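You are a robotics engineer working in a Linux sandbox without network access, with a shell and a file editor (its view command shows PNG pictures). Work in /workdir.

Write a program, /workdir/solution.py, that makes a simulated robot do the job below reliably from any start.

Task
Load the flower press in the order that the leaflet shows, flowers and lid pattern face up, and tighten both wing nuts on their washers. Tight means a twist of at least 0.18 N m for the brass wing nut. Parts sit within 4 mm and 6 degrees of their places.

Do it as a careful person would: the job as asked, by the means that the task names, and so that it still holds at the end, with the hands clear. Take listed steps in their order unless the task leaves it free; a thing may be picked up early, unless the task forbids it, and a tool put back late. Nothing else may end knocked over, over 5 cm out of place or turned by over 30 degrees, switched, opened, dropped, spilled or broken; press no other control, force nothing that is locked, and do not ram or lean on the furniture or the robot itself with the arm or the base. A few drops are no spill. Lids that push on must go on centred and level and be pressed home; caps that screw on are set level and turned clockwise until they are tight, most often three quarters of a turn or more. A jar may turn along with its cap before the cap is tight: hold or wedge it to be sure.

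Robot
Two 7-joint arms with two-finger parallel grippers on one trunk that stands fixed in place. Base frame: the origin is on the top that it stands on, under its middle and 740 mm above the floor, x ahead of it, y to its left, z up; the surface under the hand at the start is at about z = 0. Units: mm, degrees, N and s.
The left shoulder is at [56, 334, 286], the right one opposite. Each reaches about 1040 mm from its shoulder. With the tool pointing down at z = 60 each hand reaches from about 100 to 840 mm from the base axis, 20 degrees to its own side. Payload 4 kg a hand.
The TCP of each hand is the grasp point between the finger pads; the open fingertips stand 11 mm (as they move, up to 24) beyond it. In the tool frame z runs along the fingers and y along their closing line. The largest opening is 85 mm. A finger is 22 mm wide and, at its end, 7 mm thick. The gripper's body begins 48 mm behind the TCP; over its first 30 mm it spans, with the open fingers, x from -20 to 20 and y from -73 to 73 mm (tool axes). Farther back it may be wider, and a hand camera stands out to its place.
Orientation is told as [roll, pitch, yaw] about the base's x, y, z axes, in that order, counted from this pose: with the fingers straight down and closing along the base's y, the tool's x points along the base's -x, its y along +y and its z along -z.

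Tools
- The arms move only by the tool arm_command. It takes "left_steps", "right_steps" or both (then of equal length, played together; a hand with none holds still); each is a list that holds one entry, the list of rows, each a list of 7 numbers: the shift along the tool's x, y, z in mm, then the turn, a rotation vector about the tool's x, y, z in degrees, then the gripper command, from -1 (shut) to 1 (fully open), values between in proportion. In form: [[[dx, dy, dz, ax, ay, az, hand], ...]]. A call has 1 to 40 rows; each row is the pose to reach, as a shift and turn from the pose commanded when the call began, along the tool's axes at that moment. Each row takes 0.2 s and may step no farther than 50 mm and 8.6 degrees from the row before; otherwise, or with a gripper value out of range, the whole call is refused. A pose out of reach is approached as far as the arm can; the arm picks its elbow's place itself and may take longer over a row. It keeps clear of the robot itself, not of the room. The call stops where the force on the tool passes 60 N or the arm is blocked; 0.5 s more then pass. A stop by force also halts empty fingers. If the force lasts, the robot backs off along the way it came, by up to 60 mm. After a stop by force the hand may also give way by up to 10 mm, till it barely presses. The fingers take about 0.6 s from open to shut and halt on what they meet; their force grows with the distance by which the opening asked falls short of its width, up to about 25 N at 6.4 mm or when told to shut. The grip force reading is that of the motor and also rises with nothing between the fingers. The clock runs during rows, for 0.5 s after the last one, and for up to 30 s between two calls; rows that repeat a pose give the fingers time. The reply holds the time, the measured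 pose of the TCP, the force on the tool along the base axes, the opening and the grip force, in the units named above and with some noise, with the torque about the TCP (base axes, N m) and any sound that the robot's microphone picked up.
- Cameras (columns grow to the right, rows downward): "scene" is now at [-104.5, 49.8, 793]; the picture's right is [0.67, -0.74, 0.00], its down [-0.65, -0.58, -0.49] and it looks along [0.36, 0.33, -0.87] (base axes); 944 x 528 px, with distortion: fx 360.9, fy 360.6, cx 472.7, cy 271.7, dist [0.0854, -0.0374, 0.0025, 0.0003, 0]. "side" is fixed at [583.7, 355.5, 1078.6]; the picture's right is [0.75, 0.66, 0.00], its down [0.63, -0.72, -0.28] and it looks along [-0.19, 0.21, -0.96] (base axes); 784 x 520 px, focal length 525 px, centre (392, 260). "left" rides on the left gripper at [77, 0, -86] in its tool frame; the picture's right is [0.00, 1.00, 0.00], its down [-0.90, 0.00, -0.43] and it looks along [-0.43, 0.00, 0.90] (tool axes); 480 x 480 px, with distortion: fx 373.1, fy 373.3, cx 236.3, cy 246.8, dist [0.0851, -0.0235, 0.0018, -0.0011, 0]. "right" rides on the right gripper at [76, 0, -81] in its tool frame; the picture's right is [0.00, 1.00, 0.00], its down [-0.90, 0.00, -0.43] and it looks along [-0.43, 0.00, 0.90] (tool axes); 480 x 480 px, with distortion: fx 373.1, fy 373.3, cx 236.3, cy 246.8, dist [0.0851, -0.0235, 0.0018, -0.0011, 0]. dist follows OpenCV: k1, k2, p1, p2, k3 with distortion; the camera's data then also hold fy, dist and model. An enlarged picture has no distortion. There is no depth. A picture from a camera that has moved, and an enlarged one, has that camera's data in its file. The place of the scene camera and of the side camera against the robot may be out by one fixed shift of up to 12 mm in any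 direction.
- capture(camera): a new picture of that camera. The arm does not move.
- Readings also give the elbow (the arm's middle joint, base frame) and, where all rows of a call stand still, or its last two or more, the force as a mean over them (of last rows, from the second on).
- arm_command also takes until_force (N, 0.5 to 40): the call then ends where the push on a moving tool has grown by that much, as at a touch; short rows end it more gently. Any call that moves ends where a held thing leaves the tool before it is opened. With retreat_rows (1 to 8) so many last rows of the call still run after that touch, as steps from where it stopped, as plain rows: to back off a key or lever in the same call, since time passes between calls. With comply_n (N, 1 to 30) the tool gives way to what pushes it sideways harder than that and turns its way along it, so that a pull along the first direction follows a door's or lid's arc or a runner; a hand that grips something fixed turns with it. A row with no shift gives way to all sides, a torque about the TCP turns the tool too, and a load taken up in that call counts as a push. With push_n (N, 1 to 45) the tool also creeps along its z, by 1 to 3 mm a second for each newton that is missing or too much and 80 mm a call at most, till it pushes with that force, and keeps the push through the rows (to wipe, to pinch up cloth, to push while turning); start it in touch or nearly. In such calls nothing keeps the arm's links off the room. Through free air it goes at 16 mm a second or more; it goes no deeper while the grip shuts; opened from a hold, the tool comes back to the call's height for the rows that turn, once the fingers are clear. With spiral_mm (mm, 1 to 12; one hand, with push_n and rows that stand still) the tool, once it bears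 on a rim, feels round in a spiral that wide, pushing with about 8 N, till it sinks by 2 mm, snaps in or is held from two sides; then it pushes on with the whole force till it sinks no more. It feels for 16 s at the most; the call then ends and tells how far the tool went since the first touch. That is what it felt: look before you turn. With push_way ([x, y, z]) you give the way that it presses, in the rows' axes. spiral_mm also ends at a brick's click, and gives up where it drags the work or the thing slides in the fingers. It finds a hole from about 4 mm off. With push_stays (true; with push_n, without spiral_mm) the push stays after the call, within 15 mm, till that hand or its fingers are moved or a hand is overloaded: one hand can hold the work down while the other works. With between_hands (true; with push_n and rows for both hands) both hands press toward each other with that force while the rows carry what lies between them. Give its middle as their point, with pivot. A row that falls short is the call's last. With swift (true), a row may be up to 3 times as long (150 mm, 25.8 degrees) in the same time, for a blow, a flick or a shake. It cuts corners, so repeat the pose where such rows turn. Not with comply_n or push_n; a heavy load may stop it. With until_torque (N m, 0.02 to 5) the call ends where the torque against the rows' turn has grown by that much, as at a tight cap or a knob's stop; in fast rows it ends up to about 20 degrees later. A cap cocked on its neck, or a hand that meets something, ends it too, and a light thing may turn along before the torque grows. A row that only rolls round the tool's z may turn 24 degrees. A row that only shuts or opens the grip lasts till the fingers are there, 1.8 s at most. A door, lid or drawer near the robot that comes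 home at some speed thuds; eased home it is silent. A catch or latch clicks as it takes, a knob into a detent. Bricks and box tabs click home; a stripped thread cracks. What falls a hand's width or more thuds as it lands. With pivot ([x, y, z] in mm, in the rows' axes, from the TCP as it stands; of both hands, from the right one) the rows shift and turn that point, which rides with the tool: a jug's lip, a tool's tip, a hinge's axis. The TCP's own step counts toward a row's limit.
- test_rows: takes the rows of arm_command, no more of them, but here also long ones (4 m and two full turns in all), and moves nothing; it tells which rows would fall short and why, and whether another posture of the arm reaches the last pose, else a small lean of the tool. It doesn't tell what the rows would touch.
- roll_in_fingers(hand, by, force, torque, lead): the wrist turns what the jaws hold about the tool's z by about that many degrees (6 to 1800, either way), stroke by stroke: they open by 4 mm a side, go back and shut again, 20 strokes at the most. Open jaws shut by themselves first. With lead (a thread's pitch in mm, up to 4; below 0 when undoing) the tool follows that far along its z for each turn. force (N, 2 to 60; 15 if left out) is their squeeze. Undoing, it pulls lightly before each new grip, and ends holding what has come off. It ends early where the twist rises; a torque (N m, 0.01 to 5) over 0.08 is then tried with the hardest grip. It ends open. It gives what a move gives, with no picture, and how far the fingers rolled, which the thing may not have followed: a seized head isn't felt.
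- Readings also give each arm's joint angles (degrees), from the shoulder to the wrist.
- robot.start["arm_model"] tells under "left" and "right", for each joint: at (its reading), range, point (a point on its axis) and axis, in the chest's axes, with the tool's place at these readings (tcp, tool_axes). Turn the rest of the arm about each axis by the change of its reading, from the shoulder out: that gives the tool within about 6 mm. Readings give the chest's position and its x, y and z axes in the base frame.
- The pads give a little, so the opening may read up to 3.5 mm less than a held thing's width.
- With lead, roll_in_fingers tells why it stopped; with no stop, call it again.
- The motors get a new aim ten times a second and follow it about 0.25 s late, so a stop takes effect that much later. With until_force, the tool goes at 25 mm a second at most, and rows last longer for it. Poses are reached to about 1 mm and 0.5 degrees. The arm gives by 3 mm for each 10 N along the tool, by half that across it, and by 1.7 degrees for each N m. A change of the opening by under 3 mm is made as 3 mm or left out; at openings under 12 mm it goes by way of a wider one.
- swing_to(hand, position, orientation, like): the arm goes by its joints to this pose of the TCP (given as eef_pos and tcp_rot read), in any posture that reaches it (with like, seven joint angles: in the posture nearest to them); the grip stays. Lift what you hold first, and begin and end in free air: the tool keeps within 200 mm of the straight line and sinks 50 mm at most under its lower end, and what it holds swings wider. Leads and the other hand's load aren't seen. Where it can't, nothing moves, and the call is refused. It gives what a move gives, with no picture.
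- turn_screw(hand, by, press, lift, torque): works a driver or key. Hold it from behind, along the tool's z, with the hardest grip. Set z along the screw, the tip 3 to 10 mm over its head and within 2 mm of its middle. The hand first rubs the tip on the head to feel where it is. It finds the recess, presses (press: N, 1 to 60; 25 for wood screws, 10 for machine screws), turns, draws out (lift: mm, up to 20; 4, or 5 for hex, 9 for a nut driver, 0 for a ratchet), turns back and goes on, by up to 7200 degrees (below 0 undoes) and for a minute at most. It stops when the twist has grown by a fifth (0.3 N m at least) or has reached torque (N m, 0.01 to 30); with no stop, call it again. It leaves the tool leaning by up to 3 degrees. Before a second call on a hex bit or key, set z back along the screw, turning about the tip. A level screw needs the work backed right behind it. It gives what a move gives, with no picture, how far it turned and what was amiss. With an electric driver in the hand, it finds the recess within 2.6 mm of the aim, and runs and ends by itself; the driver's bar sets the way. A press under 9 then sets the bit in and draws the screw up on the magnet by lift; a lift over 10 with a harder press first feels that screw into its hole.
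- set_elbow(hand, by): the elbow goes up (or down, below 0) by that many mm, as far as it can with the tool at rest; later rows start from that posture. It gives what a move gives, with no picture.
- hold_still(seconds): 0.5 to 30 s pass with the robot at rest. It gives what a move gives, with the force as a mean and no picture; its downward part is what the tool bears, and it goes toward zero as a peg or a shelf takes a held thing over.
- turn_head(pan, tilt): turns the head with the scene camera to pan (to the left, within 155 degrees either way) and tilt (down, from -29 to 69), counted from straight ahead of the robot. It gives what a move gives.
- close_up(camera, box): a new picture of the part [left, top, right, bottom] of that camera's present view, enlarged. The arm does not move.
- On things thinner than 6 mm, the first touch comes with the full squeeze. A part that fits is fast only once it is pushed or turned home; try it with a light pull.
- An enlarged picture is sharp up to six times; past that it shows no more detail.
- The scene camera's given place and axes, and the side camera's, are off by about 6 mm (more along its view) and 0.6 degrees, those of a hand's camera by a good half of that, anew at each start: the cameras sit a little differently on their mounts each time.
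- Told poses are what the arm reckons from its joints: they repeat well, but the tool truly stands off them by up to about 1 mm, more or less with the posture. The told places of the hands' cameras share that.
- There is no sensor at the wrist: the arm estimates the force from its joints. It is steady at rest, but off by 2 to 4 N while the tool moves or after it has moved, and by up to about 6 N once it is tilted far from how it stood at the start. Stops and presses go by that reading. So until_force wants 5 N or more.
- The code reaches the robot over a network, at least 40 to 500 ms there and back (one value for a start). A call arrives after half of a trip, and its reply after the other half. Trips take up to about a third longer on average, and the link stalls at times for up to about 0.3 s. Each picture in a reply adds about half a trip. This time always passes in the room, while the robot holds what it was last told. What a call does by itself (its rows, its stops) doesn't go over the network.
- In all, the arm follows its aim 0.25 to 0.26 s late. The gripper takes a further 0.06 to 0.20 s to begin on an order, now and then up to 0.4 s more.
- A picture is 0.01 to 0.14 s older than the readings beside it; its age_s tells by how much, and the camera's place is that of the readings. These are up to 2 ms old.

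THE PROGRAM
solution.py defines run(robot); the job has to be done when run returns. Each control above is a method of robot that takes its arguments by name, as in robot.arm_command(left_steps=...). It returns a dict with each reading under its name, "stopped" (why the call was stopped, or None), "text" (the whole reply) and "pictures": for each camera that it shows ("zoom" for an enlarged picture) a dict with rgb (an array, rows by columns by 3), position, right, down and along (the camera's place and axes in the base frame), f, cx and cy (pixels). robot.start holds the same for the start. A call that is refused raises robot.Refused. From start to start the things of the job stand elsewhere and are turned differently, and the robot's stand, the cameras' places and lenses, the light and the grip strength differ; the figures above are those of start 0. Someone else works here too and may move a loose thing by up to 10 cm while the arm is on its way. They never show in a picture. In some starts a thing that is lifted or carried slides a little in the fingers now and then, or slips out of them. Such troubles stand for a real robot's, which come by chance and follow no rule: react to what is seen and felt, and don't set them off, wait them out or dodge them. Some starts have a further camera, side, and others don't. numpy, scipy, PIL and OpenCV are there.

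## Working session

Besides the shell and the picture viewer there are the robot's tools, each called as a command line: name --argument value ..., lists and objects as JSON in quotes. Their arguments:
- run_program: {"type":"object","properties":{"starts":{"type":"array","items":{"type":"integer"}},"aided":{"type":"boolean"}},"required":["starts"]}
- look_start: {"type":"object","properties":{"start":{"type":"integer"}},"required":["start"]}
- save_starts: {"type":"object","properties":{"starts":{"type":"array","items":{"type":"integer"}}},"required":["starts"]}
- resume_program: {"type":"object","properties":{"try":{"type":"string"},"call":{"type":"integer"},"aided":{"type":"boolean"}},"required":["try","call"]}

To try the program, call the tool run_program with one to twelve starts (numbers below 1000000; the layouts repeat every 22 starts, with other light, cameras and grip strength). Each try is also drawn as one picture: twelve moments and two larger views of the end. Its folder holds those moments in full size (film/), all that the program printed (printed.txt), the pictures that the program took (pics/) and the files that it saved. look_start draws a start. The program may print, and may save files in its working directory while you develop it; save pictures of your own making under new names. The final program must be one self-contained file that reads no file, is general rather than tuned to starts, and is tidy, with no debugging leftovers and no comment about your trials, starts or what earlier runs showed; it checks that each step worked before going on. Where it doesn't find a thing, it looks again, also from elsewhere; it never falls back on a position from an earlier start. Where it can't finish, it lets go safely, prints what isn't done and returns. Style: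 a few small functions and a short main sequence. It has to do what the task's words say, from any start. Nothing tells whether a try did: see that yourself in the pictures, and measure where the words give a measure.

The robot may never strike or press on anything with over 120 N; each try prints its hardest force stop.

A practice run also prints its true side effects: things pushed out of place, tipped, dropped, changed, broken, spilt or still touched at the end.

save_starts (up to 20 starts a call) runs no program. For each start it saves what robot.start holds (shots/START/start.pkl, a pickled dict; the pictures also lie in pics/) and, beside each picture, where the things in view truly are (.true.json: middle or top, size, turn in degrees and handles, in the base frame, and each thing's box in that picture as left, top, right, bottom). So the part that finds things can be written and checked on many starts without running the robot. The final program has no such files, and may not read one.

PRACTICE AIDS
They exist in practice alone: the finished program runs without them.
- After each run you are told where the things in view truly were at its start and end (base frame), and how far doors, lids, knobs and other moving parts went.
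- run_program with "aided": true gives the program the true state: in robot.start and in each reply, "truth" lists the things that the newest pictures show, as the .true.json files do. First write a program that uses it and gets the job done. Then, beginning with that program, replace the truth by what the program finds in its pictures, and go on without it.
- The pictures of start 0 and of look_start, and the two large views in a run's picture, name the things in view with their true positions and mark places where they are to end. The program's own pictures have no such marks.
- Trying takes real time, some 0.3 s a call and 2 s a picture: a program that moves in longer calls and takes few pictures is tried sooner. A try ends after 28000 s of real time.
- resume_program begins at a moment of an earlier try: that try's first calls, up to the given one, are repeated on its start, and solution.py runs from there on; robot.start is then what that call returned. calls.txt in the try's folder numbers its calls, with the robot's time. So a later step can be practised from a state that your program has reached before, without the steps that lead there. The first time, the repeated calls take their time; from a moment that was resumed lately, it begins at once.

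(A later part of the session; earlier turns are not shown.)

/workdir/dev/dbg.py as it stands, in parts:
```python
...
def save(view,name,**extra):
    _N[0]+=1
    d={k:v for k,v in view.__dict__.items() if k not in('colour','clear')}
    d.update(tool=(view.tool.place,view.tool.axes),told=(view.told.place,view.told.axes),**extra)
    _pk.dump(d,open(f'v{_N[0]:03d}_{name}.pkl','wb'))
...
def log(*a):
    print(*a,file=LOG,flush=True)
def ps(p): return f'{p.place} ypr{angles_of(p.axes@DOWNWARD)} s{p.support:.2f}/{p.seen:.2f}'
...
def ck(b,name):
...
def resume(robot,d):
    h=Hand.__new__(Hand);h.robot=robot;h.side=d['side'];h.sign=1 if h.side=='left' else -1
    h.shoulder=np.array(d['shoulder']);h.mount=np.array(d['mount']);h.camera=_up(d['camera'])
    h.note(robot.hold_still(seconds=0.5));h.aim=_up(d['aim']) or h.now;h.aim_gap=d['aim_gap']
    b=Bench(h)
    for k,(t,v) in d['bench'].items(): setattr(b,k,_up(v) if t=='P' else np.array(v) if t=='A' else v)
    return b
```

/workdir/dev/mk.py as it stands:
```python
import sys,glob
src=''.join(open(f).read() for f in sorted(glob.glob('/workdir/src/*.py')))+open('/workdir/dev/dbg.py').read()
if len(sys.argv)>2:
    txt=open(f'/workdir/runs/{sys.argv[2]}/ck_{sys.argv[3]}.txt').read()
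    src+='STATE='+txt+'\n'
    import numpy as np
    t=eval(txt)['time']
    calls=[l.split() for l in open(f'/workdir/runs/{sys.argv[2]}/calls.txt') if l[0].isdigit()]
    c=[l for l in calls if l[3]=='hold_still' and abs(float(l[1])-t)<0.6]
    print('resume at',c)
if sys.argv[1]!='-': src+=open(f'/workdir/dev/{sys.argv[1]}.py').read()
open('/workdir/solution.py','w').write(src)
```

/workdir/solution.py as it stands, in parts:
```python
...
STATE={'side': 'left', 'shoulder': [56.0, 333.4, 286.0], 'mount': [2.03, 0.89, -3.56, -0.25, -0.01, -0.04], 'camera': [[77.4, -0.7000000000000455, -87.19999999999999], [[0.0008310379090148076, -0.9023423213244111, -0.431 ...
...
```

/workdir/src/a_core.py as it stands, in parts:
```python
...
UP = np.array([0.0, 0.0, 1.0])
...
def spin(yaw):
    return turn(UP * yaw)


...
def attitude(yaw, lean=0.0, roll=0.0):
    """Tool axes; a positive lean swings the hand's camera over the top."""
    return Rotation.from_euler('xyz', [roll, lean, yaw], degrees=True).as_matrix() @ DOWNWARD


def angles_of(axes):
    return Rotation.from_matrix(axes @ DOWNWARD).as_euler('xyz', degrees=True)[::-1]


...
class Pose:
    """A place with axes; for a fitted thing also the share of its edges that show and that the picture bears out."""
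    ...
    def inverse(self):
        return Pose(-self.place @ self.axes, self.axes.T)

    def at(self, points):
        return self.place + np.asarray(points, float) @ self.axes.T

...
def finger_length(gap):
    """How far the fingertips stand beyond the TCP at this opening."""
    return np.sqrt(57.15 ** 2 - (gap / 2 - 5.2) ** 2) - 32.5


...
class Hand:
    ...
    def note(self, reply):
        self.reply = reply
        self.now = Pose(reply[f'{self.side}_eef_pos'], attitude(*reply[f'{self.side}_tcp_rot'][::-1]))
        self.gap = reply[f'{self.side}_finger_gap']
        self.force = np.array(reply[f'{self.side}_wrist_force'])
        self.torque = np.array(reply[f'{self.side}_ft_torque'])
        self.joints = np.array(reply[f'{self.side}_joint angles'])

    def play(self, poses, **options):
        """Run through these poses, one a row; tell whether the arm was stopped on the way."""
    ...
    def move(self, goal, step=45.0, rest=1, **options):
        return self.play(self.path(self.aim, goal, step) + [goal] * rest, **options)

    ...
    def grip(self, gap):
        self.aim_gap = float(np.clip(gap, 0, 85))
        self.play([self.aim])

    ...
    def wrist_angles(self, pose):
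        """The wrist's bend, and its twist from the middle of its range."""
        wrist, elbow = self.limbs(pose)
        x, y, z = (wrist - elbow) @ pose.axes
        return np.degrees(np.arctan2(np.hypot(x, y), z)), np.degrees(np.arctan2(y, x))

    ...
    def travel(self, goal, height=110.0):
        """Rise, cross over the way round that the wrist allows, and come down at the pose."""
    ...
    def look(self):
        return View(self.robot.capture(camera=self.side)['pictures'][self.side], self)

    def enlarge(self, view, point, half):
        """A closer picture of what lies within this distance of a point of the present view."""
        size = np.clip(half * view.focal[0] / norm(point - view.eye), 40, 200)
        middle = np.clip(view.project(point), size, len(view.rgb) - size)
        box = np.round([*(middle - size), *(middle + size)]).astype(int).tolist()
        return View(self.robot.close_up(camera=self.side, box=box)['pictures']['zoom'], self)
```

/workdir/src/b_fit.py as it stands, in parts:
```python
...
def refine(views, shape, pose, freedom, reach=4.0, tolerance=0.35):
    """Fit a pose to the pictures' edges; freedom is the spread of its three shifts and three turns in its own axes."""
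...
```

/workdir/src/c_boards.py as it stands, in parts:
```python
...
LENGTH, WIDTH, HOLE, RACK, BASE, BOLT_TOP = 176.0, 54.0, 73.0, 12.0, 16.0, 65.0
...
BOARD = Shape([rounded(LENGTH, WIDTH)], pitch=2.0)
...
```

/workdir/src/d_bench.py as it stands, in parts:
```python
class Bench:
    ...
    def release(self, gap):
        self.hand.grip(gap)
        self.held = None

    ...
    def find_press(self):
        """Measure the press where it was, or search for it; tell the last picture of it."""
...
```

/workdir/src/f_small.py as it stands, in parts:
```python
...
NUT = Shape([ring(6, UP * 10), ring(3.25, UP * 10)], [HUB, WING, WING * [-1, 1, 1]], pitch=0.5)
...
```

```bash
cd /workdir; d=$(ls -d runs/* | tail -1); echo $d; grep -vE '^(  board|right_|chest|head|left_(elbow|joint|eef|tcp))' $d/log.txt | cut -c1-260 | head -60
```

```text
runs/018_start0
held [-0.06  0.46  0.06] ypr[ 0.01 -0.05 -2.  ] s0.00/0.00 0.94 0.81 33.6
in hand [-0.46  0.06 28.82]
held [-0.02 -0.02  0.02] ypr[-0.01  0.04  0.01] s0.00/0.00 0.95 0.81 33.6
in hand [-0.44  0.08 28.8 ]
tip [448.19 531.31  65.11] ypr[110.85   0.     0.  ] s0.82/0.99 [-0.43 -0.13  0.  ]
425s above nut [0.8  0.42 1.9 ] -125 0.1 aim 1.91 F [0.3 0.9 1.1] T [-0.05 -0.02 -0.01] gap 33.6 q7 -97.1 None []
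426s felt nut [-0.    0.02 -4.2 ] -125 0.1 aim -4.2 F [-0.6 -0.4  1.3] T [ 0.05 -0.17  0.1 ] gap 33.6 q7 -96.3 stopped in row 4 (left hand): the force on the tool changed by as much as was asked; the commanded pose now lies on the row's line, as far along as t
time: 426.3
left_wrist_force: [-0.6, -0.4, 1.3]
left_ft_torque: [0.05, -0.17, 0.1]
left_finger_gap: 33.6
left_gripper_force: 25.0
left joints allow a turn about the tool's z of: [350.0, -120.0]
stopped in row 4 (left hand): the force on the tool changed by as much as was asked; the commanded pose now lies on the row's line, as far along as the tool got
held [-0.03  0.    0.24] ypr[0.09 0.18 0.46] s0.00/0.00 0.95 0.81 33.6
430s turned nut [ 0.24  0.02 -4.16] -170 0.4 aim -4.16 F [-1.5  0.7  5.4] T [-0.26  0.08  0.13] gap 33.6 q7 -60.6 None []
432s turned nut [ 0.3   0.05 -4.56] 145 0.6 aim -4.56 F [-1.9  1.1  4.3] T [-0.17  0.03  0.03] gap 33.6 q7 -24.4 None []
434s turned nut [ 0.3  -0.15 -4.76] 100 0.6 aim -4.76 F [0.3 0.4 6.3] T [-0.38  0.07  0.07] gap 33.6 q7 11.7 None []
436s turned nut [ 0.16 -0.21 -4.86] 55 0.6 aim -4.86 F [-1.4 -0.2  6. ] T [-0.12  0.15 -0.03] gap 33.6 q7 47.0 None []
439s turned nut [ 0.14 -0.26 -4.86] 10 0.8 aim -4.86 F [-1.2 -0.3  4.5] T [0.   0.18 0.01] gap 33.6 q7 82.4 None []
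441s turned nut [ 0.3  -0.05 -5.06] -35 0.8 aim -5.06 F [-2.  -1.2  6.5] T [ 0.15 -0.07  0.09] gap 33.6 q7 118.1 None []
time: 441.1
left_wrist_force: [-2.0, -1.2, 6.5]
left_ft_torque: [0.15, -0.07, 0.09]
left_finger_gap: 33.6
left_gripper_force: 25.1
left joints allow a turn about the tool's z of: [80.0, -360.0]
held [ 0.03 -0.17  0.37] ypr[-0.15 -0.38 -0.23] s0.00/0.00 0.95 0.81 33.6
443s pulled nut [ 0.2  -0.25 -4.69] -35 0.4 aim -2.69 F [-0.8 -0.9  2.8] T [ 0.18 -0.1   0.07] gap 33.6 q7 118.1 None []
444s back nut [ 0.23 -0.21 -4.69] -35 0.5 aim -4.69 F [-2.  -1.3  7.1] T [ 0.16 -0.06  0.08] gap 33.6 q7 118.1 None []
after [448.44 531.4   60.34] ypr[-34.91  -0.09   0.69] s0.93/1.00 [ 0.25  0.09 -4.77]
```

```bash
cd /workdir
cat > dev/x4.py <<'EOF'
def run(robot):
    bench=resume(robot,STATE);hand=bench.hand
    tip=bench.press@Pose([-HOLE,0,BOLT_TOP])
    def st(tag):
        n=hand.now@bench.held
        log(f"{hand.reply['time']:.0f}s",tag,'nut',n.place-tip.place,round(n.yaw,1),round(n.tilt,1),'aim',((hand.aim@bench.held).place-tip.place)[2].round(2),'F',hand.force,'T',hand.torque,'gap',hand.gap,'q7',hand.joints[6],(hand.reply['stopped'] or '')[:70],[l for l in hand.reply['text'].split('\n') if 'sound' in l or 'hear' in l])
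    def rows(by,lead=0,step=22.5):
        piv=Pose((hand.aim@bench.held).place);n=int(np.ceil(abs(by)/step))
        return [piv@Pose([0,0,lead*a/360],spin(a))@piv.inverse()@hand.aim for a in by*np.arange(1,n+1)/n]
    def mean(tag):
        T=[]
        for k in range(3):
            hand.note(robot.hold_still(seconds=1));T.append(hand.torque[2])
        st(tag+str(T))
    mean('rest')
    for k in range(20):
        y0=hand.aim.yaw
        stop=hand.play(rows(-180,1.0),until_torque=0.15);st(f'stroke{k}')
        if stop: break
        hand.grip(44);hand.play(rows(180)+[rows(180)[-1]]);hand.grip(22)
    mean('seated')
    ck(bench,'seated')
    for k in range(8):
        hand.play(rows(-5)*2);mean('more')
    nut=hand.now@bench.held
    bench.release(44)
    hand.move(hand.aim+UP*40)
    close=hand.enlarge(hand.look(),nut.at(UP*9),26);save(close,'after',guess=(nut.place,nut.axes))
    p=refine([close],NUT,nut,(2,2,2,6,6,6),2.5,.35);p=refine([close],NUT,p,(1,1,1,4,4,4),.6,.2);log('after',ps(p),p.place-tip.place)
EOF
python dev/mk.py x4 018_start0 onbolt
```

```text
resume at [['373', '427.8', 's', 'hold_still']]
```

resume_program --try "018_start0" --call 373

```text
start 0: the program ran to its end; ended at 508 s after 53 calls; force stops 0; side effects: none; picture: runs/019_start0/film.png
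truly, at the start (base frame, mm): flower press base middle [422.0, 599.0, 33.0], turned 111.0 degrees; corrugated card layer middle [643.0, 649.0, 14.0], turned -176.0 degrees; blue daisy blotter middle [179.0, 503.0, 14.0], turned 175.0 degrees; corrugated card layer middle [185.0, 586.0, 14.0], turned 175.0 degrees; cream fern blotter middle [648.0, 566.0, 14.0], turned -176.0 degrees; corrugated card layer middle [653.0, 483.0, 14.0], turned -176.0 degrees; pink viola blotter middle [192.0, 669.0, 14.0], turned 175.0 degrees; corrugated card layer middle [172.0, 421.0, 14.0], turned 175.0 degrees; wooden press lid middle [658.0, 400.0, 17.0], turned -176.0 degrees; steel washer middle [457.0, 402.0, 16.0], turned 170.0 degrees; steel washer middle [408.0, 411.0, 16.0], turned 170.0 degrees; brass wing nut middle [350.0, 379.0, 6.0], turned -67.0 degrees; brass wing nut middle [342.0, 650.0, 6.0], turned 93.0 degrees; flower press leaflet middle [451.0, 209.0, 133.0], turned 173.0 degrees; ribbed drying rack middle [182.0, 545.0, 6.0], turned 175.0 degrees; white tray middle [580.0, -35.0, 12.0], turned 0.0 degrees
truly, at the end (base frame, mm): flower press base middle [425.0, 600.0, 33.0], turned 108.0 degrees; corrugated card layer middle [425.0, 601.0, 25.0], turned -72.0 degrees; blue daisy blotter middle [425.0, 600.0, 21.0], turned -72.0 degrees; corrugated card layer middle [426.0, 601.0, 33.0], turned -71.0 degrees; cream fern blotter middle [425.0, 600.0, 29.0], turned -72.0 degrees; corrugated card layer middle [426.0, 601.0, 18.0], turned -71.0 degrees; pink viola blotter middle [425.0, 602.0, 36.0], turned -72.0 degrees; corrugated card layer middle [425.0, 601.0, 40.0], turned -72.0 degrees; wooden press lid middle [425.0, 600.0, 47.0], turned 108.0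 degrees; steel washer middle [402.0, 669.0, 53.0], turned 107.0 degrees; steel washer middle [448.0, 531.0, 53.0], turned 107.0 degrees; brass wing nut middle [350.0, 379.0, 6.0], turned -67.0 degrees; brass wing nut middle [448.0, 531.0, 68.0], turned 70.0 degrees; hardware block middle [433.0, 407.0, 8.0], turned 170.0 degrees; ribbed drying rack middle [651.0, 525.0, 6.0], turned -176.0 degrees; ribbed drying rack middle [182.0, 545.0, 6.0], turned 175.0 degrees
```

```bash
cd /workdir; d=$(ls -d runs/* | tail -1); echo $d; sed 's/np.float64//g' $d/log.txt | cut -c1-230 | head -60
```

```text
runs/019_start0
434s rest[(0.09), (0.09), (0.1)] nut [-0.31 -0.18 -3.96] -125.2 0.5 aim -3.96 F [-0.7 -0.3  1.2] T [ 0.07 -0.16  0.1 ] gap 33.6 q7 -96.3  []
437s stroke0 nut [-0.13  0.81 -3.96] 54.8 0.5 aim -4.46 F [ 1.  -1.2 -1.2] T [ 0.25  0.04 -0.13] gap 33.6 q7 14.0  []
445s stroke1 nut [-0.33  0.69 -5.06] 55.0 0.7 aim -4.96 F [0.2 0.6 0.7] T [ 0.08 -0.13 -0.08] gap 33.6 q7 13.6  []
453s stroke2 nut [-0.6  -0.32 -4.96] 110.1 0.6 aim -4.96 F [0.3 0.3 1.2] T [ 0.09 -0.12 -0.1 ] gap 33.6 q7 -14.5 stopped in row 7 (left hand): the torque grew by the amount asked; the []
458s seated[(-0.1), (-0.11), (-0.09)] nut [-0.5  -0.42 -4.96] 110.1 0.6 aim -4.96 F [-0.5  1.   0.5] T [ 0.09 -0.09 -0.09] gap 33.6 q7 -14.5  []
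465s more[(-0.01), (-0.02), (-0.02)] nut [-0.5  -0.41 -4.96] 105.3 0.6 aim -4.96 F [0.  1.1 0.9] T [-0.07  0.2  -0.02] gap 33.6 q7 -10.6  []
471s more[(0.05), (0.08), (0.07)] nut [-0.51 -0.39 -4.96] 100.5 0.6 aim -4.96 F [ 0.9 -0.8 -0.4] T [0.1  0.01 0.07] gap 33.6 q7 -6.6  []
477s more[(-0.08), (-0.07), (-0.05)] nut [-0.51 -0.37 -4.96] 95.5 0.6 aim -4.96 F [1.9 0.3 0.5] T [-0.04  0.26 -0.05] gap 33.6 q7 -2.6  []
483s more[(0.01), (0.0), (0.01)] nut [-0.61 -0.36 -4.96] 90.3 0.6 aim -4.96 F [ 0.8 -0.1  0.4] T [0.09 0.   0.01] gap 33.6 q7 1.6  []
488s more[(-0.07), (-0.06), (-0.09)] nut [-0.62 -0.34 -4.96] 85.4 0.6 aim -4.96 F [0.7 0.7 0.1] T [-0.13 -0.02 -0.09] gap 33.6 q7 5.6  []
494s more[(0.12), (0.09), (0.1)] nut [-0.61 -0.27 -5.06] 80.5 0.6 aim -4.96 F [1.2 1.  0. ] T [-0.07  0.04  0.1 ] gap 33.6 q7 9.6  []
500s more[(0.07), (0.07), (0.08)] nut [-0.6  -0.26 -5.06] 75.3 0.6 aim -4.96 F [ 0.8  0.7 -0.7] T [-0.09  0.09  0.08] gap 33.6 q7 13.9  []
506s more[(-0.01), (-0.02), (-0.04)] nut [-0.64 -0.23 -5.06] 70.4 0.7 aim -4.96 F [ 1.7  1.2 -0.1] T [-0.16  0.32 -0.04] gap 33.6 q7 17.9  []
after [448.49 531.27  59.8 ] ypr[70.54 -0.17  0.44] s0.96/1.00 [-0.13 -0.17 -5.31]
```

```bash
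cd /workdir
cat > dev/x4.py <<'EOF'
def run(robot):
    bench=resume(robot,STATE);hand=bench.hand
    tip=bench.press@Pose([-HOLE,0,BOLT_TOP])
    def st(tag):
        n=hand.now@bench.held
        log(f"{hand.reply['time']:.0f}s",tag,'nut',n.place-tip.place,round(n.yaw,1),round(n.tilt,1),'aim',((hand.aim@bench.held).place-tip.place)[2].round(2),round((hand.aim@bench.held).yaw,1),'F',hand.force,'T',hand.torque[2],'gap',hand.gap,(hand.reply['stopped'] or '')[:50],[l for l in hand.reply['text'].split('\n') if 'sound' in l or 'hear' in l])
    def rows(by,lead=0,step=22.5,start=None):
        start=start or hand.aim
        piv=Pose((start@bench.held).place);n=int(np.ceil(abs(by)/step))
        return [piv@Pose([0,0,lead*a/360],spin(a))@piv.inverse()@start for a in by*np.arange(1,n+1)/n]
    def see(tag):
        v=hand.look();g=v.tool@bench.held
        close=hand.enlarge(v,g.at(UP*9),26);save(close,'nut',guess=(g.place,g.axes))
        p=refine([close],NUT,g,(2,2,2,6,6,6),2.5,.35);p=refine([close],NUT,p,(1,1,1,4,4,4),.6,.2)
        b=refine([v],BOARD,bench.press+UP*bench.top,(2,2,0,0,0,3),4,.8)
        log('   see',tag,p.place-tip.place,round(p.yaw,1),round(p.support,2),'slip',(g.inverse()@p).place,round((g.inverse()@p).yaw,1),'lid',round(b.yaw,1),round(b.support,2),round(b.seen,2))
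    D=6
    for k in range(20):
        hand.move(hand.aim+UP*-D,step=2,rest=1)
        R=rows(-180,1.0)
        stop=hand.play(R,until_torque=0.3)
        if stop: hand.aim=Pose([*R[-1].place[:2],R[-1].place[2]],hand.now.axes)
        st(f'stroke{k}')
        if stop: break
        hand.move(hand.aim+UP*D,step=3,rest=0)
        if k%3==0: see('held')
        hand.grip(44);hand.play(rows(180)+[rows(180)[-1]]);hand.grip(22)
    see('seated')
    ck(bench,'seated')
    for k in range(10):
        hand.play(rows(-5)*2);st('more')
        if k%2: see('more')
    hand.move(hand.aim+UP*D,step=3,rest=0)
    bench.release(44);see('released')
    hand.move(hand.aim+UP*40)
    bench.find_press()
EOF
python dev/mk.py x4 018_start0 onbolt
```

```text
resume at [['373', '427.8', 's', 'hold_still']]
```

resume_program --try "018_start0" --call 373

```text
start 0: the program crashed; ended at 522 s after 69 calls; force stops 0; side effects: none; picture: runs/020_start0/film.png
truly, at the start (base frame, mm): flower press base middle [422.0, 599.0, 33.0], turned 111.0 degrees; corrugated card layer middle [643.0, 649.0, 14.0], turned -176.0 degrees; blue daisy blotter middle [179.0, 503.0, 14.0], turned 175.0 degrees; corrugated card layer middle [185.0, 586.0, 14.0], turned 175.0 degrees; cream fern blotter middle [648.0, 566.0, 14.0], turned -176.0 degrees; corrugated card layer middle [653.0, 483.0, 14.0], turned -176.0 degrees; pink viola blotter middle [192.0, 669.0, 14.0], turned 175.0 degrees; corrugated card layer middle [172.0, 421.0, 14.0], turned 175.0 degrees; wooden press lid middle [658.0, 400.0, 17.0], turned -176.0 degrees; steel washer middle [457.0, 402.0, 16.0], turned 170.0 degrees; steel washer middle [408.0, 411.0, 16.0], turned 170.0 degrees; brass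 wing nut middle [350.0, 379.0, 6.0], turned -67.0 degrees; brass wing nut middle [342.0, 650.0, 6.0], turned 93.0 degrees; flower press leaflet middle [451.0, 209.0, 133.0], turned 173.0 degrees; ribbed drying rack middle [182.0, 545.0, 6.0], turned 175.0 degrees; white tray middle [580.0, -35.0, 12.0], turned 0.0 degrees
truly, at the end (base frame, mm): flower press base middle [425.0, 598.0, 33.0], turned 110.0 degrees; corrugated card layer middle [424.0, 598.0, 25.0], turned -70.0 degrees; blue daisy blotter middle [425.0, 598.0, 21.0], turned -70.0 degrees; corrugated card layer middle [425.0, 598.0, 33.0], turned -70.0 degrees; cream fern blotter middle [425.0, 598.0, 29.0], turned -70.0 degrees; corrugated card layer middle [425.0, 599.0, 18.0], turned -70.0 degrees; pink viola blotter middle [424.0, 599.0, 36.0], turned -70.0 degrees; corrugated card layer middle [424.0, 599.0, 40.0], turned -70.0 degrees; wooden press lid middle [424.0, 599.0, 47.0], turned 110.0 degrees; steel washer middle [449.0, 530.0, 53.0], turned 109.0 degrees; brass wing nut middle [350.0, 379.0, 6.0], turned -67.0 degrees; brass wing nut middle [450.0, 530.0, 67.0], turned -108.0 degrees; hardware block middle [433.0, 407.0, 8.0], turned 170.0 degrees; ribbed drying rack middle [651.0, 525.0, 6.0], turned -176.0 degrees; ribbed drying rack middle [182.0, 545.0, 6.0], turned 175.0 degrees; flower press leaflet middle [451.0, 209.0, 133.0], turned 173.0 degrees
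Traceback (most recent call last):
  File "solution.py", line 962, in run
    bench.release(44);see('released')
                      ~~~^^^^^^^^^^^^
  File "solution.py", line 940, in see
    v=hand.look();g=v.tool@bench.held
                    ~~~~~~^~~~~~~~~~~
  File "solution.py", line 72, in __matmul__
    return Pose(self.at(other.place), self.axes @ other.axes)
                        ^^^^^^^^^^^
AttributeError: 'NoneType' object has no attribute 'place'
```

```bash
cd /workdir; d=$(ls -d runs/* | tail -1); echo $d; sed 's/np.float64//g' $d/log.txt | grep -v '^  board' | cut -c1-200 | head -44
```

```text
runs/020_start0
434s stroke0 nut [-0.03 -0.69 -6.96] 54.9 0.5 aim -10.46 54.8 F [-2.3  0.1  8. ] T -0.06 gap 33.6  []
   see held [ 0.05 -0.28 -3.24] 55.8 0.95 slip [ 0.01 -0.22  2.33] 0.8 lid 111.2 0.91 0.33
446s stroke1 nut [ 0.85 -1.15 -8.16] 54.9 0.4 aim -10.96 54.8 F [ 0.4 -1.2  5.9] T -0.04 gap 33.6  []
458s stroke2 nut [ 1.1  -1.67 -8.56] 54.8 0.3 aim -11.46 54.8 F [ 2.  -2.1  6. ] T -0.07 gap 33.6  []
470s stroke3 nut [ 0.34 -1.08 -8.86] 54.8 0.4 aim -11.96 54.8 F [-0.6 -1.8  6.1] T -0.09 gap 33.6  []
   see held [-0.34 -1.02 -3.64] 60.1 0.96 slip [-0.02  0.1   3.02] 5.1 lid 110.3 0.96 0.32
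483s stroke4 nut [ 0.77 -1.29 -9.56] 54.9 0.5 aim -12.46 54.8 F [-2.7 -2.4  9.5] T -0.01 gap 33.6  []
495s stroke5 nut [ -0.19   0.08 -10.16] 54.9 0.5 aim -12.96 54.8 F [-1.2 -0.5  7.6] T -0.07 gap 33.6  []
505s stroke6 nut [ -0.05   0.22 -13.66] -178.9 0.5 aim -13.46 -178.9 F [ 1.3  0.9 -0.3] T -0.03 gap 21.6 stopped in row 3 (left hand): the held thing left  []
   see seated [ -0.05  -0.61 -13.39] -175.9 0.36 slip [-0.01  0.86  0.26] 2.9 lid 110.3 0.98 0.49
508s more nut [ -0.07   0.07 -13.96] 176.2 0.6 aim -13.46 176.1 F [ 0.8  0.8 -0.4] T 0.01 gap 22.1  []
509s more nut [  0.02  -0.12 -13.26] 171.2 0.6 aim -13.46 171.1 F [ 0.2 -0.3  0.2] T -0.08 gap 22.1  []
   see more [  0.47  -2.22 -18.76] 176.7 0.35 slip [-0.86  2.03 -5.51] 5.4 lid 110.1 0.96 0.46
510s more nut [ -0.25   0.09 -13.76] 166.0 0.6 aim -13.46 166.1 F [ 0.9  0.6 -0.3] T -0.05 gap 22.1  []
511s more nut [ -0.16  -0.1  -13.76] 161.3 0.6 aim -13.46 161.1 F [0.5 0.6 0.2] T 0.04 gap 22.1  []
   see more [ -2.52  -1.94 -15.94] 146.2 0.43 slip [ 1.59  2.56 -2.21] -15.0 lid 110.1 0.94 0.46
513s more nut [ -0.57  -0.18 -14.06] 156.2 0.6 aim -13.46 156.1 F [ 1.7 -0.1 -0.4] T -0.08 gap 22.1  []
514s more nut [ -0.09  -0.07 -13.66] 151.2 0.6 aim -13.46 151.1 F [0.7 0.6 0.1] T -0.04 gap 22.1  []
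   see more [  0.12   0.43 -14.59] 136.1 0.36 slip [-0.03 -0.49 -0.92] -15.1 lid 110.1 0.98 0.47
515s more nut [ -0.34   0.17 -13.96] 146.2 0.7 aim -13.46 146.1 F [0.2 0.  0.1] T -0.03 gap 22.1  []
516s more nut [ -0.35   0.4  -14.16] 140.9 0.7 aim -13.46 141.1 F [0.9 0.  0.5] T -0.03 gap 22.1  []
   see more [  0.08   0.45 -13.18] 128.2 0.33 slip [-0.36 -0.25  0.99] -12.7 lid 110.1 0.97 0.43
518s more nut [ -0.15   0.11 -13.26] 135.9 0.7 aim -13.46 136.1 F [0.7 1.2 0.6] T 0.12 gap 22.1  []
518s more nut [ -0.15  -0.07 -13.56] 131.3 0.7 aim -13.46 131.1 F [ 0.7  0.  -0.5] T 0.05 gap 22.1  []
   see more [ 2.82  1.91 -7.72] 132.2 0.33 slip [-0.5  -3.45  5.88] 0.9 lid 110.1 0.97 0.42
```

```bash
cd /workdir
cat > dev/x4.py <<'EOF'
def run(robot):
    bench=resume(robot,STATE);hand=bench.hand
    tip=bench.press@Pose([-HOLE,0,BOLT_TOP])
    nut=hand.now@bench.held
    bench.release(44)
    hand.move(hand.aim+UP*45)
    def see(tag,g):
        v=hand.look()
        close=hand.enlarge(v,g.at(UP*9),26);save(close,'nut',guess=(g.place,g.axes))
        p=refine([close],NUT,g,(2,2,2,6,6,10),3.5,.35);p=refine([close],NUT,p,(1,1,1,4,4,4),.6,.2)
        b=refine([v],BOARD,bench.press+UP*bench.top,(2,2,0,0,0,3),4,.8)
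        log('   see',tag,p.place-tip.place,round(p.yaw,1),'want',round(g.yaw,1),round(p.tilt,1),round(p.support,2),round(p.seen,2),'lid',round(b.yaw,1),round(b.support,2),round(b.seen,2))
        return p
    nut=see('resting',nut)
    xy=nut.place[:2];L=finger_length(7)
    def tool(z,yaw): return Pose([*xy,z+10+L],attitude(yaw))
    def st(tag):
        log(f"{hand.reply['time']:.0f}s",tag,hand.now.place-tool(BOLT_TOP,0).place,round(angles_of(hand.now.axes)[0],1),'aim',(hand.aim.place-tool(BOLT_TOP,0).place)[2].round(2),round(angles_of(hand.aim.axes)[0],1),'F',hand.force,'T',hand.torque[2],'gap',hand.gap,'G',hand.reply['left_gripper_force'],(hand.reply['stopped'] or '')[:50],[l for l in hand.reply['text'].split('\n') if 'sound' in l or 'hear' in l])
    y=min((nut.yaw,nut.yaw+180),key=lambda y:abs(hand.wrist_angles(tool(60,y))[1]-90))
    z=nut.place[2]
    hand.grip(7)
    hand.travel(tool(z+12,y),0);st('over')
    D=5;B=9
    for k in range(20):
        hand.play([tool(z+h,y) for h in (6,2,0,-2,-D,-D)])
        if k<2: st('pushed')
        R=[tool(z-D-a/360,y-a) for a in np.linspace(0,180+B,9)[1:]]
        stop=hand.play(R,until_torque=0.3)
        if stop: hand.aim=Pose(R[-1].place,hand.now.axes)
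        st(f'stroke{k}')
        if stop or hand.gap>8.5: break
        z-=.5
        if k==10: ck(bench,'near')
        hand.play([tool(z-D,y-180-3),tool(z,y-180),tool(z+6,y-180),tool(z+12,y-180)])
        if k%4==0:
            hand.move(tool(z+50,y-180));see('up',Pose([*xy,z],spin(y)))
        hand.play([tool(z+12,y-a) for a in np.linspace(180,0,9)]+[tool(z+12,y)])
    a=angles_of(hand.aim.axes)[0]
    for k in range(1,9):
        hand.play([tool(z-D-.3,a-4*k)]*2);st('more')
    a-=32
    hand.play([tool(z-D,a+B),tool(z,a+B),tool(z+12,a+B),tool(z+50,a+B)]*1+[tool(z+50,a+B)])
    see('end',Pose([*xy,z],spin(a+B)))
EOF
python dev/mk.py x4 018_start0 onbolt
```

```text
resume at [['373', '427.8', 's', 'hold_still']]
```

resume_program --try "018_start0" --call 373

```text
start 0: the program ran to its end; ended at 568 s after 78 calls; force stops 0; side effects: press nut is still touched; picture: runs/021_start0/film.png
truly, at the start (base frame, mm): flower press base middle [422.0, 599.0, 33.0], turned 111.0 degrees; corrugated card layer middle [643.0, 649.0, 14.0], turned -176.0 degrees; blue daisy blotter middle [179.0, 503.0, 14.0], turned 175.0 degrees; corrugated card layer middle [185.0, 586.0, 14.0], turned 175.0 degrees; cream fern blotter middle [648.0, 566.0, 14.0], turned -176.0 degrees; corrugated card layer middle [653.0, 483.0, 14.0], turned -176.0 degrees; pink viola blotter middle [192.0, 669.0, 14.0], turned 175.0 degrees; corrugated card layer middle [172.0, 421.0, 14.0], turned 175.0 degrees; wooden press lid middle [658.0, 400.0, 17.0], turned -176.0 degrees; steel washer middle [457.0, 402.0, 16.0], turned 170.0 degrees; steel washer middle [408.0, 411.0, 16.0], turned 170.0 degrees; brass wing nut middle [350.0, 379.0, 6.0], turned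 -67.0 degrees; brass wing nut middle [342.0, 650.0, 6.0], turned 93.0 degrees; flower press leaflet middle [451.0, 209.0, 133.0], turned 173.0 degrees; ribbed drying rack middle [182.0, 545.0, 6.0], turned 175.0 degrees; white tray middle [580.0, -35.0, 12.0], turned 0.0 degrees
truly, at the end (base frame, mm): flower press base middle [395.0, 538.0, 63.0], turned 178.0 degrees; corrugated card layer middle [397.0, 539.0, 56.0], turned -2.0 degrees; blue daisy blotter middle [398.0, 539.0, 53.0], turned -2.0 degrees; corrugated card layer middle [394.0, 539.0, 63.0], turned -2.0 degrees; cream fern blotter middle [396.0, 538.0, 60.0], turned -2.0 degrees; corrugated card layer middle [400.0, 540.0, 49.0], turned -2.0 degrees; pink viola blotter middle [392.0, 538.0, 66.0], turned -2.0 degrees; corrugated card layer middle [391.0, 537.0, 70.0], turned -2.0 degrees; wooden press lid middle [389.0, 537.0, 77.0], turned 178.0 degrees; steel washer middle [318.0, 538.0, 57.0], turned 177.0 degrees; steel washer middle [455.0, 533.0, 108.0], turned 174.0 degrees; brass wing nut middle [350.0, 379.0, 6.0], turned -67.0 degrees; brass wing nut middle [452.0, 532.0, 118.0], turned -80.0 degrees; hardware block middle [436.0, 403.0, 8.0], turned 172.0 degrees; ribbed drying rack middle [651.0, 525.0, 6.0], turned -176.0 degrees; flower press leaflet middle [451.0, 209.0, 133.0], turned 173.0 degrees
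```

```bash
cd /workdir; d=$(ls -d runs/* | tail -1); echo $d; sed 's/np.float64//g' $d/log.txt | grep -v '^  board' | cut -c1-200 | head -44
```

```text
runs/021_start0
   see resting [-0.4  -0.32 -3.89] -125.2 want -125.2 0.6 0.94 1.0 lid 110.9 0.98 0.69
436s over [-0.02 -0.12  8.18] -125.2 aim 8.2 -125.2 F [0.6 0.9 0.9] T -0.18 gap 6.7 G 0.0  []
438s pushed [ 0.18 -0.02 -4.72] -125.2 aim -8.78 -125.2 F [-1.5 -0.7 10.1] T 0.07 gap 6.7 G 0.0  []
441s stroke0 [-0.22 -0.42 -5.22] 46.0 aim -9.31 45.8 F [-1.8 -1.4  8.7] T 0.11 gap 7.6 G 0.7  []
   see up [-0.56 -0.64 -3.99] -122.9 want -125.2 0.5 0.92 0.96 lid 111.1 0.87 0.65
449s pushed [ 0.38 -0.12 -5.32] -125.3 aim -9.28 -125.2 F [-0.5 -1.4  9.8] T 0.14 gap 7.1 G 0.2  []
452s stroke1 [-0.02 -0.32 -5.82] 45.9 aim -9.81 45.8 F [-1.   0.2 10.8] T 0.05 gap 7.1 G 0.9  []
461s stroke2 [ 0.08 -0.32 -6.32] 46.0 aim -10.31 45.8 F [-1.   1.2  8.5] T -0.02 gap 7.6 G 0.8  []
470s stroke3 [-0.12 -0.42 -6.92] 45.9 aim -10.81 45.8 F [-1.3  1.3  8.7] T 0.07 gap 7.1 G 0.8  []
479s stroke4 [ 0.28  0.08 -7.12] 45.8 aim -11.31 45.8 F [-2.1  0.3  9.3] T 0.04 gap 7.1 G 1.0  []
   see up [-0.35 -0.83 -5.45] -123.2 want -125.2 0.5 0.92 0.97 lid 111.1 0.9 0.63
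490s stroke5 [ 0.38  0.08 -7.82] 45.9 aim -11.81 45.8 F [-1.6 -0.1  9.6] T -0.05 gap 7.6 G 0.6  []
499s stroke6 [ 0.28 -0.02 -8.02] 46.0 aim -12.31 45.8 F [-1.   1.4  8.5] T -0.1 gap 7.6 G 1.0  []
508s stroke7 [ 0.38  0.08 -8.52] 45.9 aim -12.81 45.8 F [-1.   0.   8.1] T -0.22 gap 7.6 G 1.0  []
519s stroke8 [ 0.18 -0.22 -9.22] 46.1 aim -13.31 45.8 F [-1.4  0.2  8.3] T -0.15 gap 7.6 G 1.4  []
   see up [-0.43 -0.64 -7.92] -122.4 want -125.2 0.5 0.9 0.96 lid 110.9 0.88 0.6
529s stroke9 [-0.02 -0.32 -9.72] 45.9 aim -13.81 45.8 F [-0.5  1.   8.3] T 0.11 gap 7.6 G 1.3  []
538s stroke10 [  0.58   0.18 -10.12] 46.1 aim -14.31 45.8 F [0.2 1.9 8.6] T 0.07 gap 7.6 G 1.0  []
549s stroke11 [  0.78   0.08 -10.82] 46.3 aim -14.81 45.8 F [-0.2 -0.1  7.9] T 0.14 gap 3.6 G 10.7  []
558s stroke12 [  0.78   1.08 -10.62] 122.9 aim -15.31 122.9 F [-0.7  0.6 -2. ] T -0.17 gap 3.1 G 10.4 stopped in row 6 (left hand): the torque grew by t []
559s more [  1.48   1.18 -10.42] 118.5 aim -15.08 118.9 F [ 0.6  0.4 -1.1] T -0.03 gap 3.1 G 10.5  []
560s more [  1.38   1.28 -10.22] 114.7 aim -15.08 114.9 F [ 0.1  0.9 -1.7] T 0.05 gap 3.1 G 10.9  []
561s more [  1.38   1.58 -10.32] 111.0 aim -15.08 110.9 F [ 1.   0.9 -0.1] T 0.05 gap 3.1 G 10.6  []
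562s more [  1.48   0.78 -10.02] 106.7 aim -15.08 106.9 F [ 0.1  1.2 -2.7] T 0.23 gap 3.1 G 10.9  []
563s more [  1.38   1.28 -10.32] 102.5 aim -15.08 102.9 F [ 0.7  1.4 -0.3] T -0.02 gap 3.1 G 10.8  []
564s more [  1.38   1.08 -10.32] 98.6 aim -15.08 98.9 F [-0.5  0.6 -1.7] T 0.09 gap 3.1 G 10.8  []
565s more [  1.78   1.68 -10.32] 94.8 aim -15.08 94.9 F [ 0.1  0.4 -0.9] T -0.05 gap 3.1 G 10.6  []
566s more [  1.98   1.38 -10.42] 90.7 aim -15.08 90.9 F [ 0.4 -0.1 -0.5] T 0.02 gap 3.1 G 10.7  []
   see end [  0.08  -2.93 -16.93] 97.6 want 99.9 12.5 0.11 1.0 lid 110.1 0.38 0.47
```

```bash
cd /workdir
cat > dev/x5.py <<'EOF'
def run(robot):
    bench=resume(robot,STATE);hand=bench.hand
    tip=bench.press@Pose([-HOLE,0,BOLT_TOP])
    xy=hand.aim.place[:2];L=finger_length(4)
    def tool(z,yaw): return Pose([*xy,z+10+L],attitude(yaw))
    def lid():
        v=hand.look()
        b=max((refine([v],BOARD,Pose(tip.place,spin(d))@Pose(-tip.place)@bench.press+UP*bench.top,(2,2,0,0,0,3),4,.8) for d in (0,-4,-8,-14,-20,-30)),key=lambda b:b.support*b.seen)
        return f'lid {b.yaw:.1f} {b.support:.2f} {b.seen:.2f}'
    def st(tag,extra=''):
        log(f"{hand.reply['time']:.0f}s",tag,hand.now.place-tool(BOLT_TOP,0).place,round(angles_of(hand.now.axes)[0],1),round(angles_of(hand.aim.axes)[0],1),'F',hand.force,'T',hand.torque[2],'gap',hand.gap,'G',hand.reply['left_gripper_force'],(hand.reply['stopped'] or '')[:50],[l for l in hand.reply['text'].split('\n') if 'sound' in l or 'hear' in l],extra)
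    y=-123.0;z=55.3
    hand.move(tool(z-1,45.8+9));hand.grip(44)
    hand.play([tool(z+1.5,y-a) for a in np.linspace(180,0,9)]+[tool(z+1.5,y)])
    hand.grip(0);st('shut')
    D=10
    hand.move(tool(z-D,y),step=3,rest=2);st('pushed',lid())
    for a in range(10,260,10):
        hand.play([tool(z-D,y-a+5),tool(z-D,y-a),tool(z-D,y-a)]);st('turn',lid())
        if hand.gap>7: break
    hand.move(tool(z-2,y-a));st('eased');hand.grip(44)
    hand.move(hand.aim+UP*40)
    g=Pose([*xy,z],spin(y-a))
    close=hand.enlarge(hand.look(),g.at(UP*9),26);save(close,'nut',guess=(g.place,g.axes))
    p=refine([close],NUT,g,(2,2,2,6,6,10),3.5,.35);p=refine([close],NUT,p,(1,1,1,4,4,4),.6,.2);log(ps(p),y-a)
EOF
python dev/mk.py x5 021_start0 near
```

```text
resume at [['432', '539.3', 's', 'hold_still']]
```

resume_program --try "021_start0" --call 432

```text
start 0: the program ran to its end; ended at 592 s after 62 calls; force stops 0; side effects: none; picture: runs/022_start0/film.png
truly, at the start (base frame, mm): flower press base middle [422.0, 599.0, 33.0], turned 111.0 degrees; corrugated card layer middle [643.0, 649.0, 14.0], turned -176.0 degrees; blue daisy blotter middle [179.0, 503.0, 14.0], turned 175.0 degrees; corrugated card layer middle [185.0, 586.0, 14.0], turned 175.0 degrees; cream fern blotter middle [648.0, 566.0, 14.0], turned -176.0 degrees; corrugated card layer middle [653.0, 483.0, 14.0], turned -176.0 degrees; pink viola blotter middle [192.0, 669.0, 14.0], turned 175.0 degrees; corrugated card layer middle [172.0, 421.0, 14.0], turned 175.0 degrees; wooden press lid middle [658.0, 400.0, 17.0], turned -176.0 degrees; steel washer middle [457.0, 402.0, 16.0], turned 170.0 degrees; steel washer middle [408.0, 411.0, 16.0], turned 170.0 degrees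; brass wing nut middle [350.0, 379.0, 6.0], turned -67.0 degrees; brass wing nut middle [342.0, 650.0, 6.0], turned 93.0 degrees; flower press leaflet middle [451.0, 209.0, 133.0], turned 173.0 degrees; ribbed drying rack middle [182.0, 545.0, 6.0], turned 175.0 degrees; white tray middle [580.0, -35.0, 12.0], turned 0.0 degrees
truly, at the end (base frame, mm): flower press base middle [470.0, 602.0, 33.0], turned 74.0 degrees; corrugated card layer middle [470.0, 602.0, 25.0], turned -107.0 degrees; blue daisy blotter middle [471.0, 602.0, 22.0], turned -107.0 degrees; corrugated card layer middle [471.0, 601.0, 33.0], turned -106.0 degrees; cream fern blotter middle [470.0, 601.0, 29.0], turned -107.0 degrees; corrugated card layer middle [471.0, 601.0, 18.0], turned -106.0 degrees; pink viola blotter middle [471.0, 603.0, 37.0], turned -106.0 degrees; corrugated card layer middle [471.0, 602.0, 41.0], turned -107.0 degrees; wooden press lid middle [471.0, 602.0, 48.0], turned 74.0 degrees; steel washer middle [491.0, 671.0, 54.0], turned 73.0 degrees; steel washer middle [449.0, 532.0, 54.0], turned 72.0 degrees; brass wing nut middle [350.0, 379.0, 6.0], turned -67.0 degrees; brass wing nut middle [450.0, 532.0, 64.0], turned 167.0 degrees; hardware block middle [433.0, 407.0, 8.0], turned 170.0 degrees; ribbed drying rack middle [651.0, 525.0, 6.0], turned -176.0 degrees; ribbed drying rack middle [182.0, 545.0, 6.0], turned 175.0 degrees
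```

```bash
cd /workdir; d=$(ls -d runs/* | tail -1); echo $d; sed 's/np.float64//g' $d/log.txt | grep -v '^  board' | cut -c1-200 | head -44
```

```text
runs/022_start0
547s shut [ 0.38  0.18 -8.36] -122.7 -123.0 F [0.5 0.6 0.4] T 0.14 gap 3.1 G 20.5  [] 
549s pushed [ 0.58  0.28 -9.46] -122.7 -123.0 F [-3.7 -0.6 22.1] T 0.11 gap 3.1 G 21.0  [] lid 110.6 0.99 0.47
551s turn [ 0.68  0.38 -9.96] -132.6 -133.0 F [-2.6 -1.9 21.5] T -0.05 gap 3.1 G 20.5  [] lid 110.7 1.00 0.44
552s turn [  0.88   0.38 -10.16] -142.9 -143.0 F [-4.3 -1.1 22.2] T 0.0 gap 3.1 G 20.4  [] lid 110.8 1.00 0.43
554s turn [  1.08   0.38 -10.16] -152.9 -153.0 F [-4.  -2.8 22.3] T 0.06 gap 3.1 G 20.3  [] lid 110.9 1.00 0.37
555s turn [  1.08   0.28 -10.26] -163.0 -163.0 F [-1.8 -1.5 21.7] T 0.05 gap 3.1 G 20.1  [] lid 110.9 1.00 0.32
557s turn [  1.28   0.28 -10.46] -172.9 -173.0 F [-2.  -2.5 21.3] T 0.04 gap 3.1 G 21.0  [] lid 110.8 0.98 0.28
558s turn [  1.28   0.28 -10.46] 176.9 177.0 F [-3.6 -2.2 20.5] T -0.11 gap 3.1 G 21.0  [] lid 110.8 0.90 0.35
560s turn [  1.38   0.28 -10.56] 167.1 167.0 F [-2.4 -2.3 19.2] T -0.01 gap 3.1 G 20.5  [] lid 110.8 0.91 0.39
561s turn [  1.38   0.28 -10.56] 157.1 157.0 F [-2.3 -2.7 20.2] T -0.03 gap 3.1 G 20.4  [] lid 110.8 1.00 0.30
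563s turn [  1.38   0.18 -10.56] 146.9 147.0 F [-1.5 -2.6 18.9] T 0.22 gap 3.1 G 20.7  [] lid 110.8 0.98 0.29
564s turn [  1.48   0.18 -10.66] 137.0 137.0 F [-2.2 -1.8 18. ] T -0.07 gap 3.1 G 20.4  [] lid 110.9 0.92 0.28
566s turn [  1.38   0.08 -10.66] 127.0 127.0 F [-1.4 -1.1 17.7] T 0.03 gap 3.1 G 20.5  [] lid 111.0 0.96 0.35
568s turn [  1.38  -0.02 -10.66] 117.2 117.0 F [-1.6 -1.2 18.9] T 0.09 gap 3.1 G 20.6  [] lid 111.0 0.98 0.28
569s turn [  1.38   0.08 -10.76] 106.9 107.0 F [-2.2 -1.2 18.6] T 0.03 gap 3.1 G 20.8  [] lid 111.0 0.98 0.28
571s turn [  1.28   0.08 -10.76] 97.2 97.0 F [-1.9 -2.1 18.6] T -0.01 gap 3.1 G 20.6  [] lid 110.8 0.97 0.33
572s turn [  1.28   0.08 -10.76] 87.1 87.0 F [-2.1 -2.8 17.3] T -0.08 gap 3.1 G 21.0  [] lid 111.0 0.98 0.29
574s turn [  1.18   0.18 -10.76] 77.1 77.0 F [-2.5 -1.2 17.2] T 0.11 gap 3.1 G 20.4  [] lid 111.0 0.98 0.28
575s turn [  1.18   0.18 -10.76] 67.1 67.0 F [-1.5 -1.6 17.5] T 0.08 gap 3.1 G 20.9  [] lid 111.0 0.98 0.29
577s turn [  1.08   0.28 -10.86] 57.2 57.0 F [-1.7 -1.7 18. ] T 0.05 gap 3.1 G 20.5  [] lid 111.0 0.94 0.42
578s turn [  1.08   0.38 -10.86] 47.3 47.0 F [-0.8 -1.7 18.7] T 0.17 gap 3.1 G 20.6  [] lid 110.9 0.90 0.38
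580s turn [  1.08   0.38 -10.86] 37.6 37.0 F [-3.3  0.  18. ] T 0.18 gap 3.1 G 20.6  [] lid 110.8 0.96 0.33
581s turn [  1.18   0.68 -10.86] 27.6 27.0 F [-2.6 -0.6 18.4] T 0.2 gap 3.6 G 20.5  [] lid 109.6 1.00 0.32
583s turn [  1.38   1.78 -10.56] 17.5 17.0 F [-2.3  0.2 17.4] T 0.19 gap 3.6 G 20.8  [] lid 103.3 0.97 0.39
584s turn [  1.88   2.38 -10.56] 7.4 7.0 F [-0.2  1.3 17.6] T 0.27 gap 3.6 G 21.2  [] lid 95.2 0.93 0.36
586s turn [  2.28   2.18 -10.56] -2.6 -3.0 F [-1.5  2.1 17.3] T 0.12 gap 3.6 G 20.6  [] lid 85.8 0.91 0.44
588s turn [  2.58   1.68 -10.86] -12.6 -13.0 F [ 0.4  2.9 17.2] T 0.07 gap 3.6 G 20.3  [] lid 75.5 0.95 0.45
589s eased [  1.48   0.68 -10.66] -12.9 -13.0 F [1.3 1.8 2.1] T -0.05 gap 3.1 G 20.8  [] 
[449.74 532.02  55.14] ypr[-12.51   0.15   0.01] s0.95/1.00 -373.0
```

```bash
cd /workdir
python - <<'EOF'
s=open('dev/x5.py').read()
s=s.replace("D=10","D=20")
s=s.replace("""    for a in range(10,260,10):
        hand.play([tool(z-D,y-a+5),tool(z-D,y-a),tool(z-D,y-a)]);st('turn',lid())
""","""    last=0
    for a in [20,40,60,80,100,120,130,140,150,160,170,180,186,192,198,204,210,216,222,228,234,240,246,252,258,264,270,276,282]:
        T=[]
        for b in (last+(a-last)/3,last+(a-last)*2/3,a):
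            hand.play([tool(z-D,y-b)]*2);T.append(hand.torque[2])
        last=a;l=lid();st('turn',l+f' meanT {np.mean(T):.2f}')
        if float(l.split()[1])<101: break
""")
open('dev/x5.py','w').write(s)
EOF
python dev/mk.py x5 021_start0 near
```

```text
resume at [['432', '539.3', 's', 'hold_still']]
```

resume_program --try "021_start0" --call 432

```text
start 0: the program ran to its end; ended at 638 s after 112 calls; force stops 0; side effects: none; picture: runs/023_start0/film.png
truly, at the start (base frame, mm): flower press base middle [422.0, 599.0, 33.0], turned 111.0 degrees; corrugated card layer middle [643.0, 649.0, 14.0], turned -176.0 degrees; blue daisy blotter middle [179.0, 503.0, 14.0], turned 175.0 degrees; corrugated card layer middle [185.0, 586.0, 14.0], turned 175.0 degrees; cream fern blotter middle [648.0, 566.0, 14.0], turned -176.0 degrees; corrugated card layer middle [653.0, 483.0, 14.0], turned -176.0 degrees; pink viola blotter middle [192.0, 669.0, 14.0], turned 175.0 degrees; corrugated card layer middle [172.0, 421.0, 14.0], turned 175.0 degrees; wooden press lid middle [658.0, 400.0, 17.0], turned -176.0 degrees; steel washer middle [457.0, 402.0, 16.0], turned 170.0 degrees; steel washer middle [408.0, 411.0, 16.0], turned 170.0 degrees; brass wing nut middle [350.0, 379.0, 6.0], turned -67.0 degrees; brass wing nut middle [342.0, 650.0, 6.0], turned 93.0 degrees; flower press leaflet middle [451.0, 209.0, 133.0], turned 173.0 degrees; ribbed drying rack middle [182.0, 545.0, 6.0], turned 175.0 degrees; white tray middle [580.0, -35.0, 12.0], turned 0.0 degrees
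truly, at the end (base frame, mm): flower press base middle [441.0, 604.0, 33.0], turned 97.0 degrees; corrugated card layer middle [441.0, 604.0, 25.0], turned -84.0 degrees; blue daisy blotter middle [441.0, 604.0, 22.0], turned -84.0 degrees; corrugated card layer middle [441.0, 604.0, 33.0], turned -83.0 degrees; cream fern blotter middle [441.0, 603.0, 29.0], turned -84.0 degrees; corrugated card layer middle [441.0, 604.0, 18.0], turned -83.0 degrees; pink viola blotter middle [441.0, 605.0, 37.0], turned -83.0 degrees; corrugated card layer middle [441.0, 604.0, 41.0], turned -84.0 degrees; wooden press lid middle [441.0, 604.0, 48.0], turned 97.0 degrees; steel washer middle [433.0, 676.0, 54.0], turned 96.0 degrees; steel washer middle [449.0, 531.0, 54.0], turned 95.0 degrees; brass wing nut middle [350.0, 379.0, 6.0], turned -67.0 degrees; brass wing nut middle [449.0, 531.0, 64.0], turned 159.0 degrees; hardware block middle [433.0, 407.0, 8.0], turned 170.0 degrees; ribbed drying rack middle [651.0, 525.0, 6.0], turned -176.0 degrees; ribbed drying rack middle [182.0, 545.0, 6.0], turned 175.0 degrees
```

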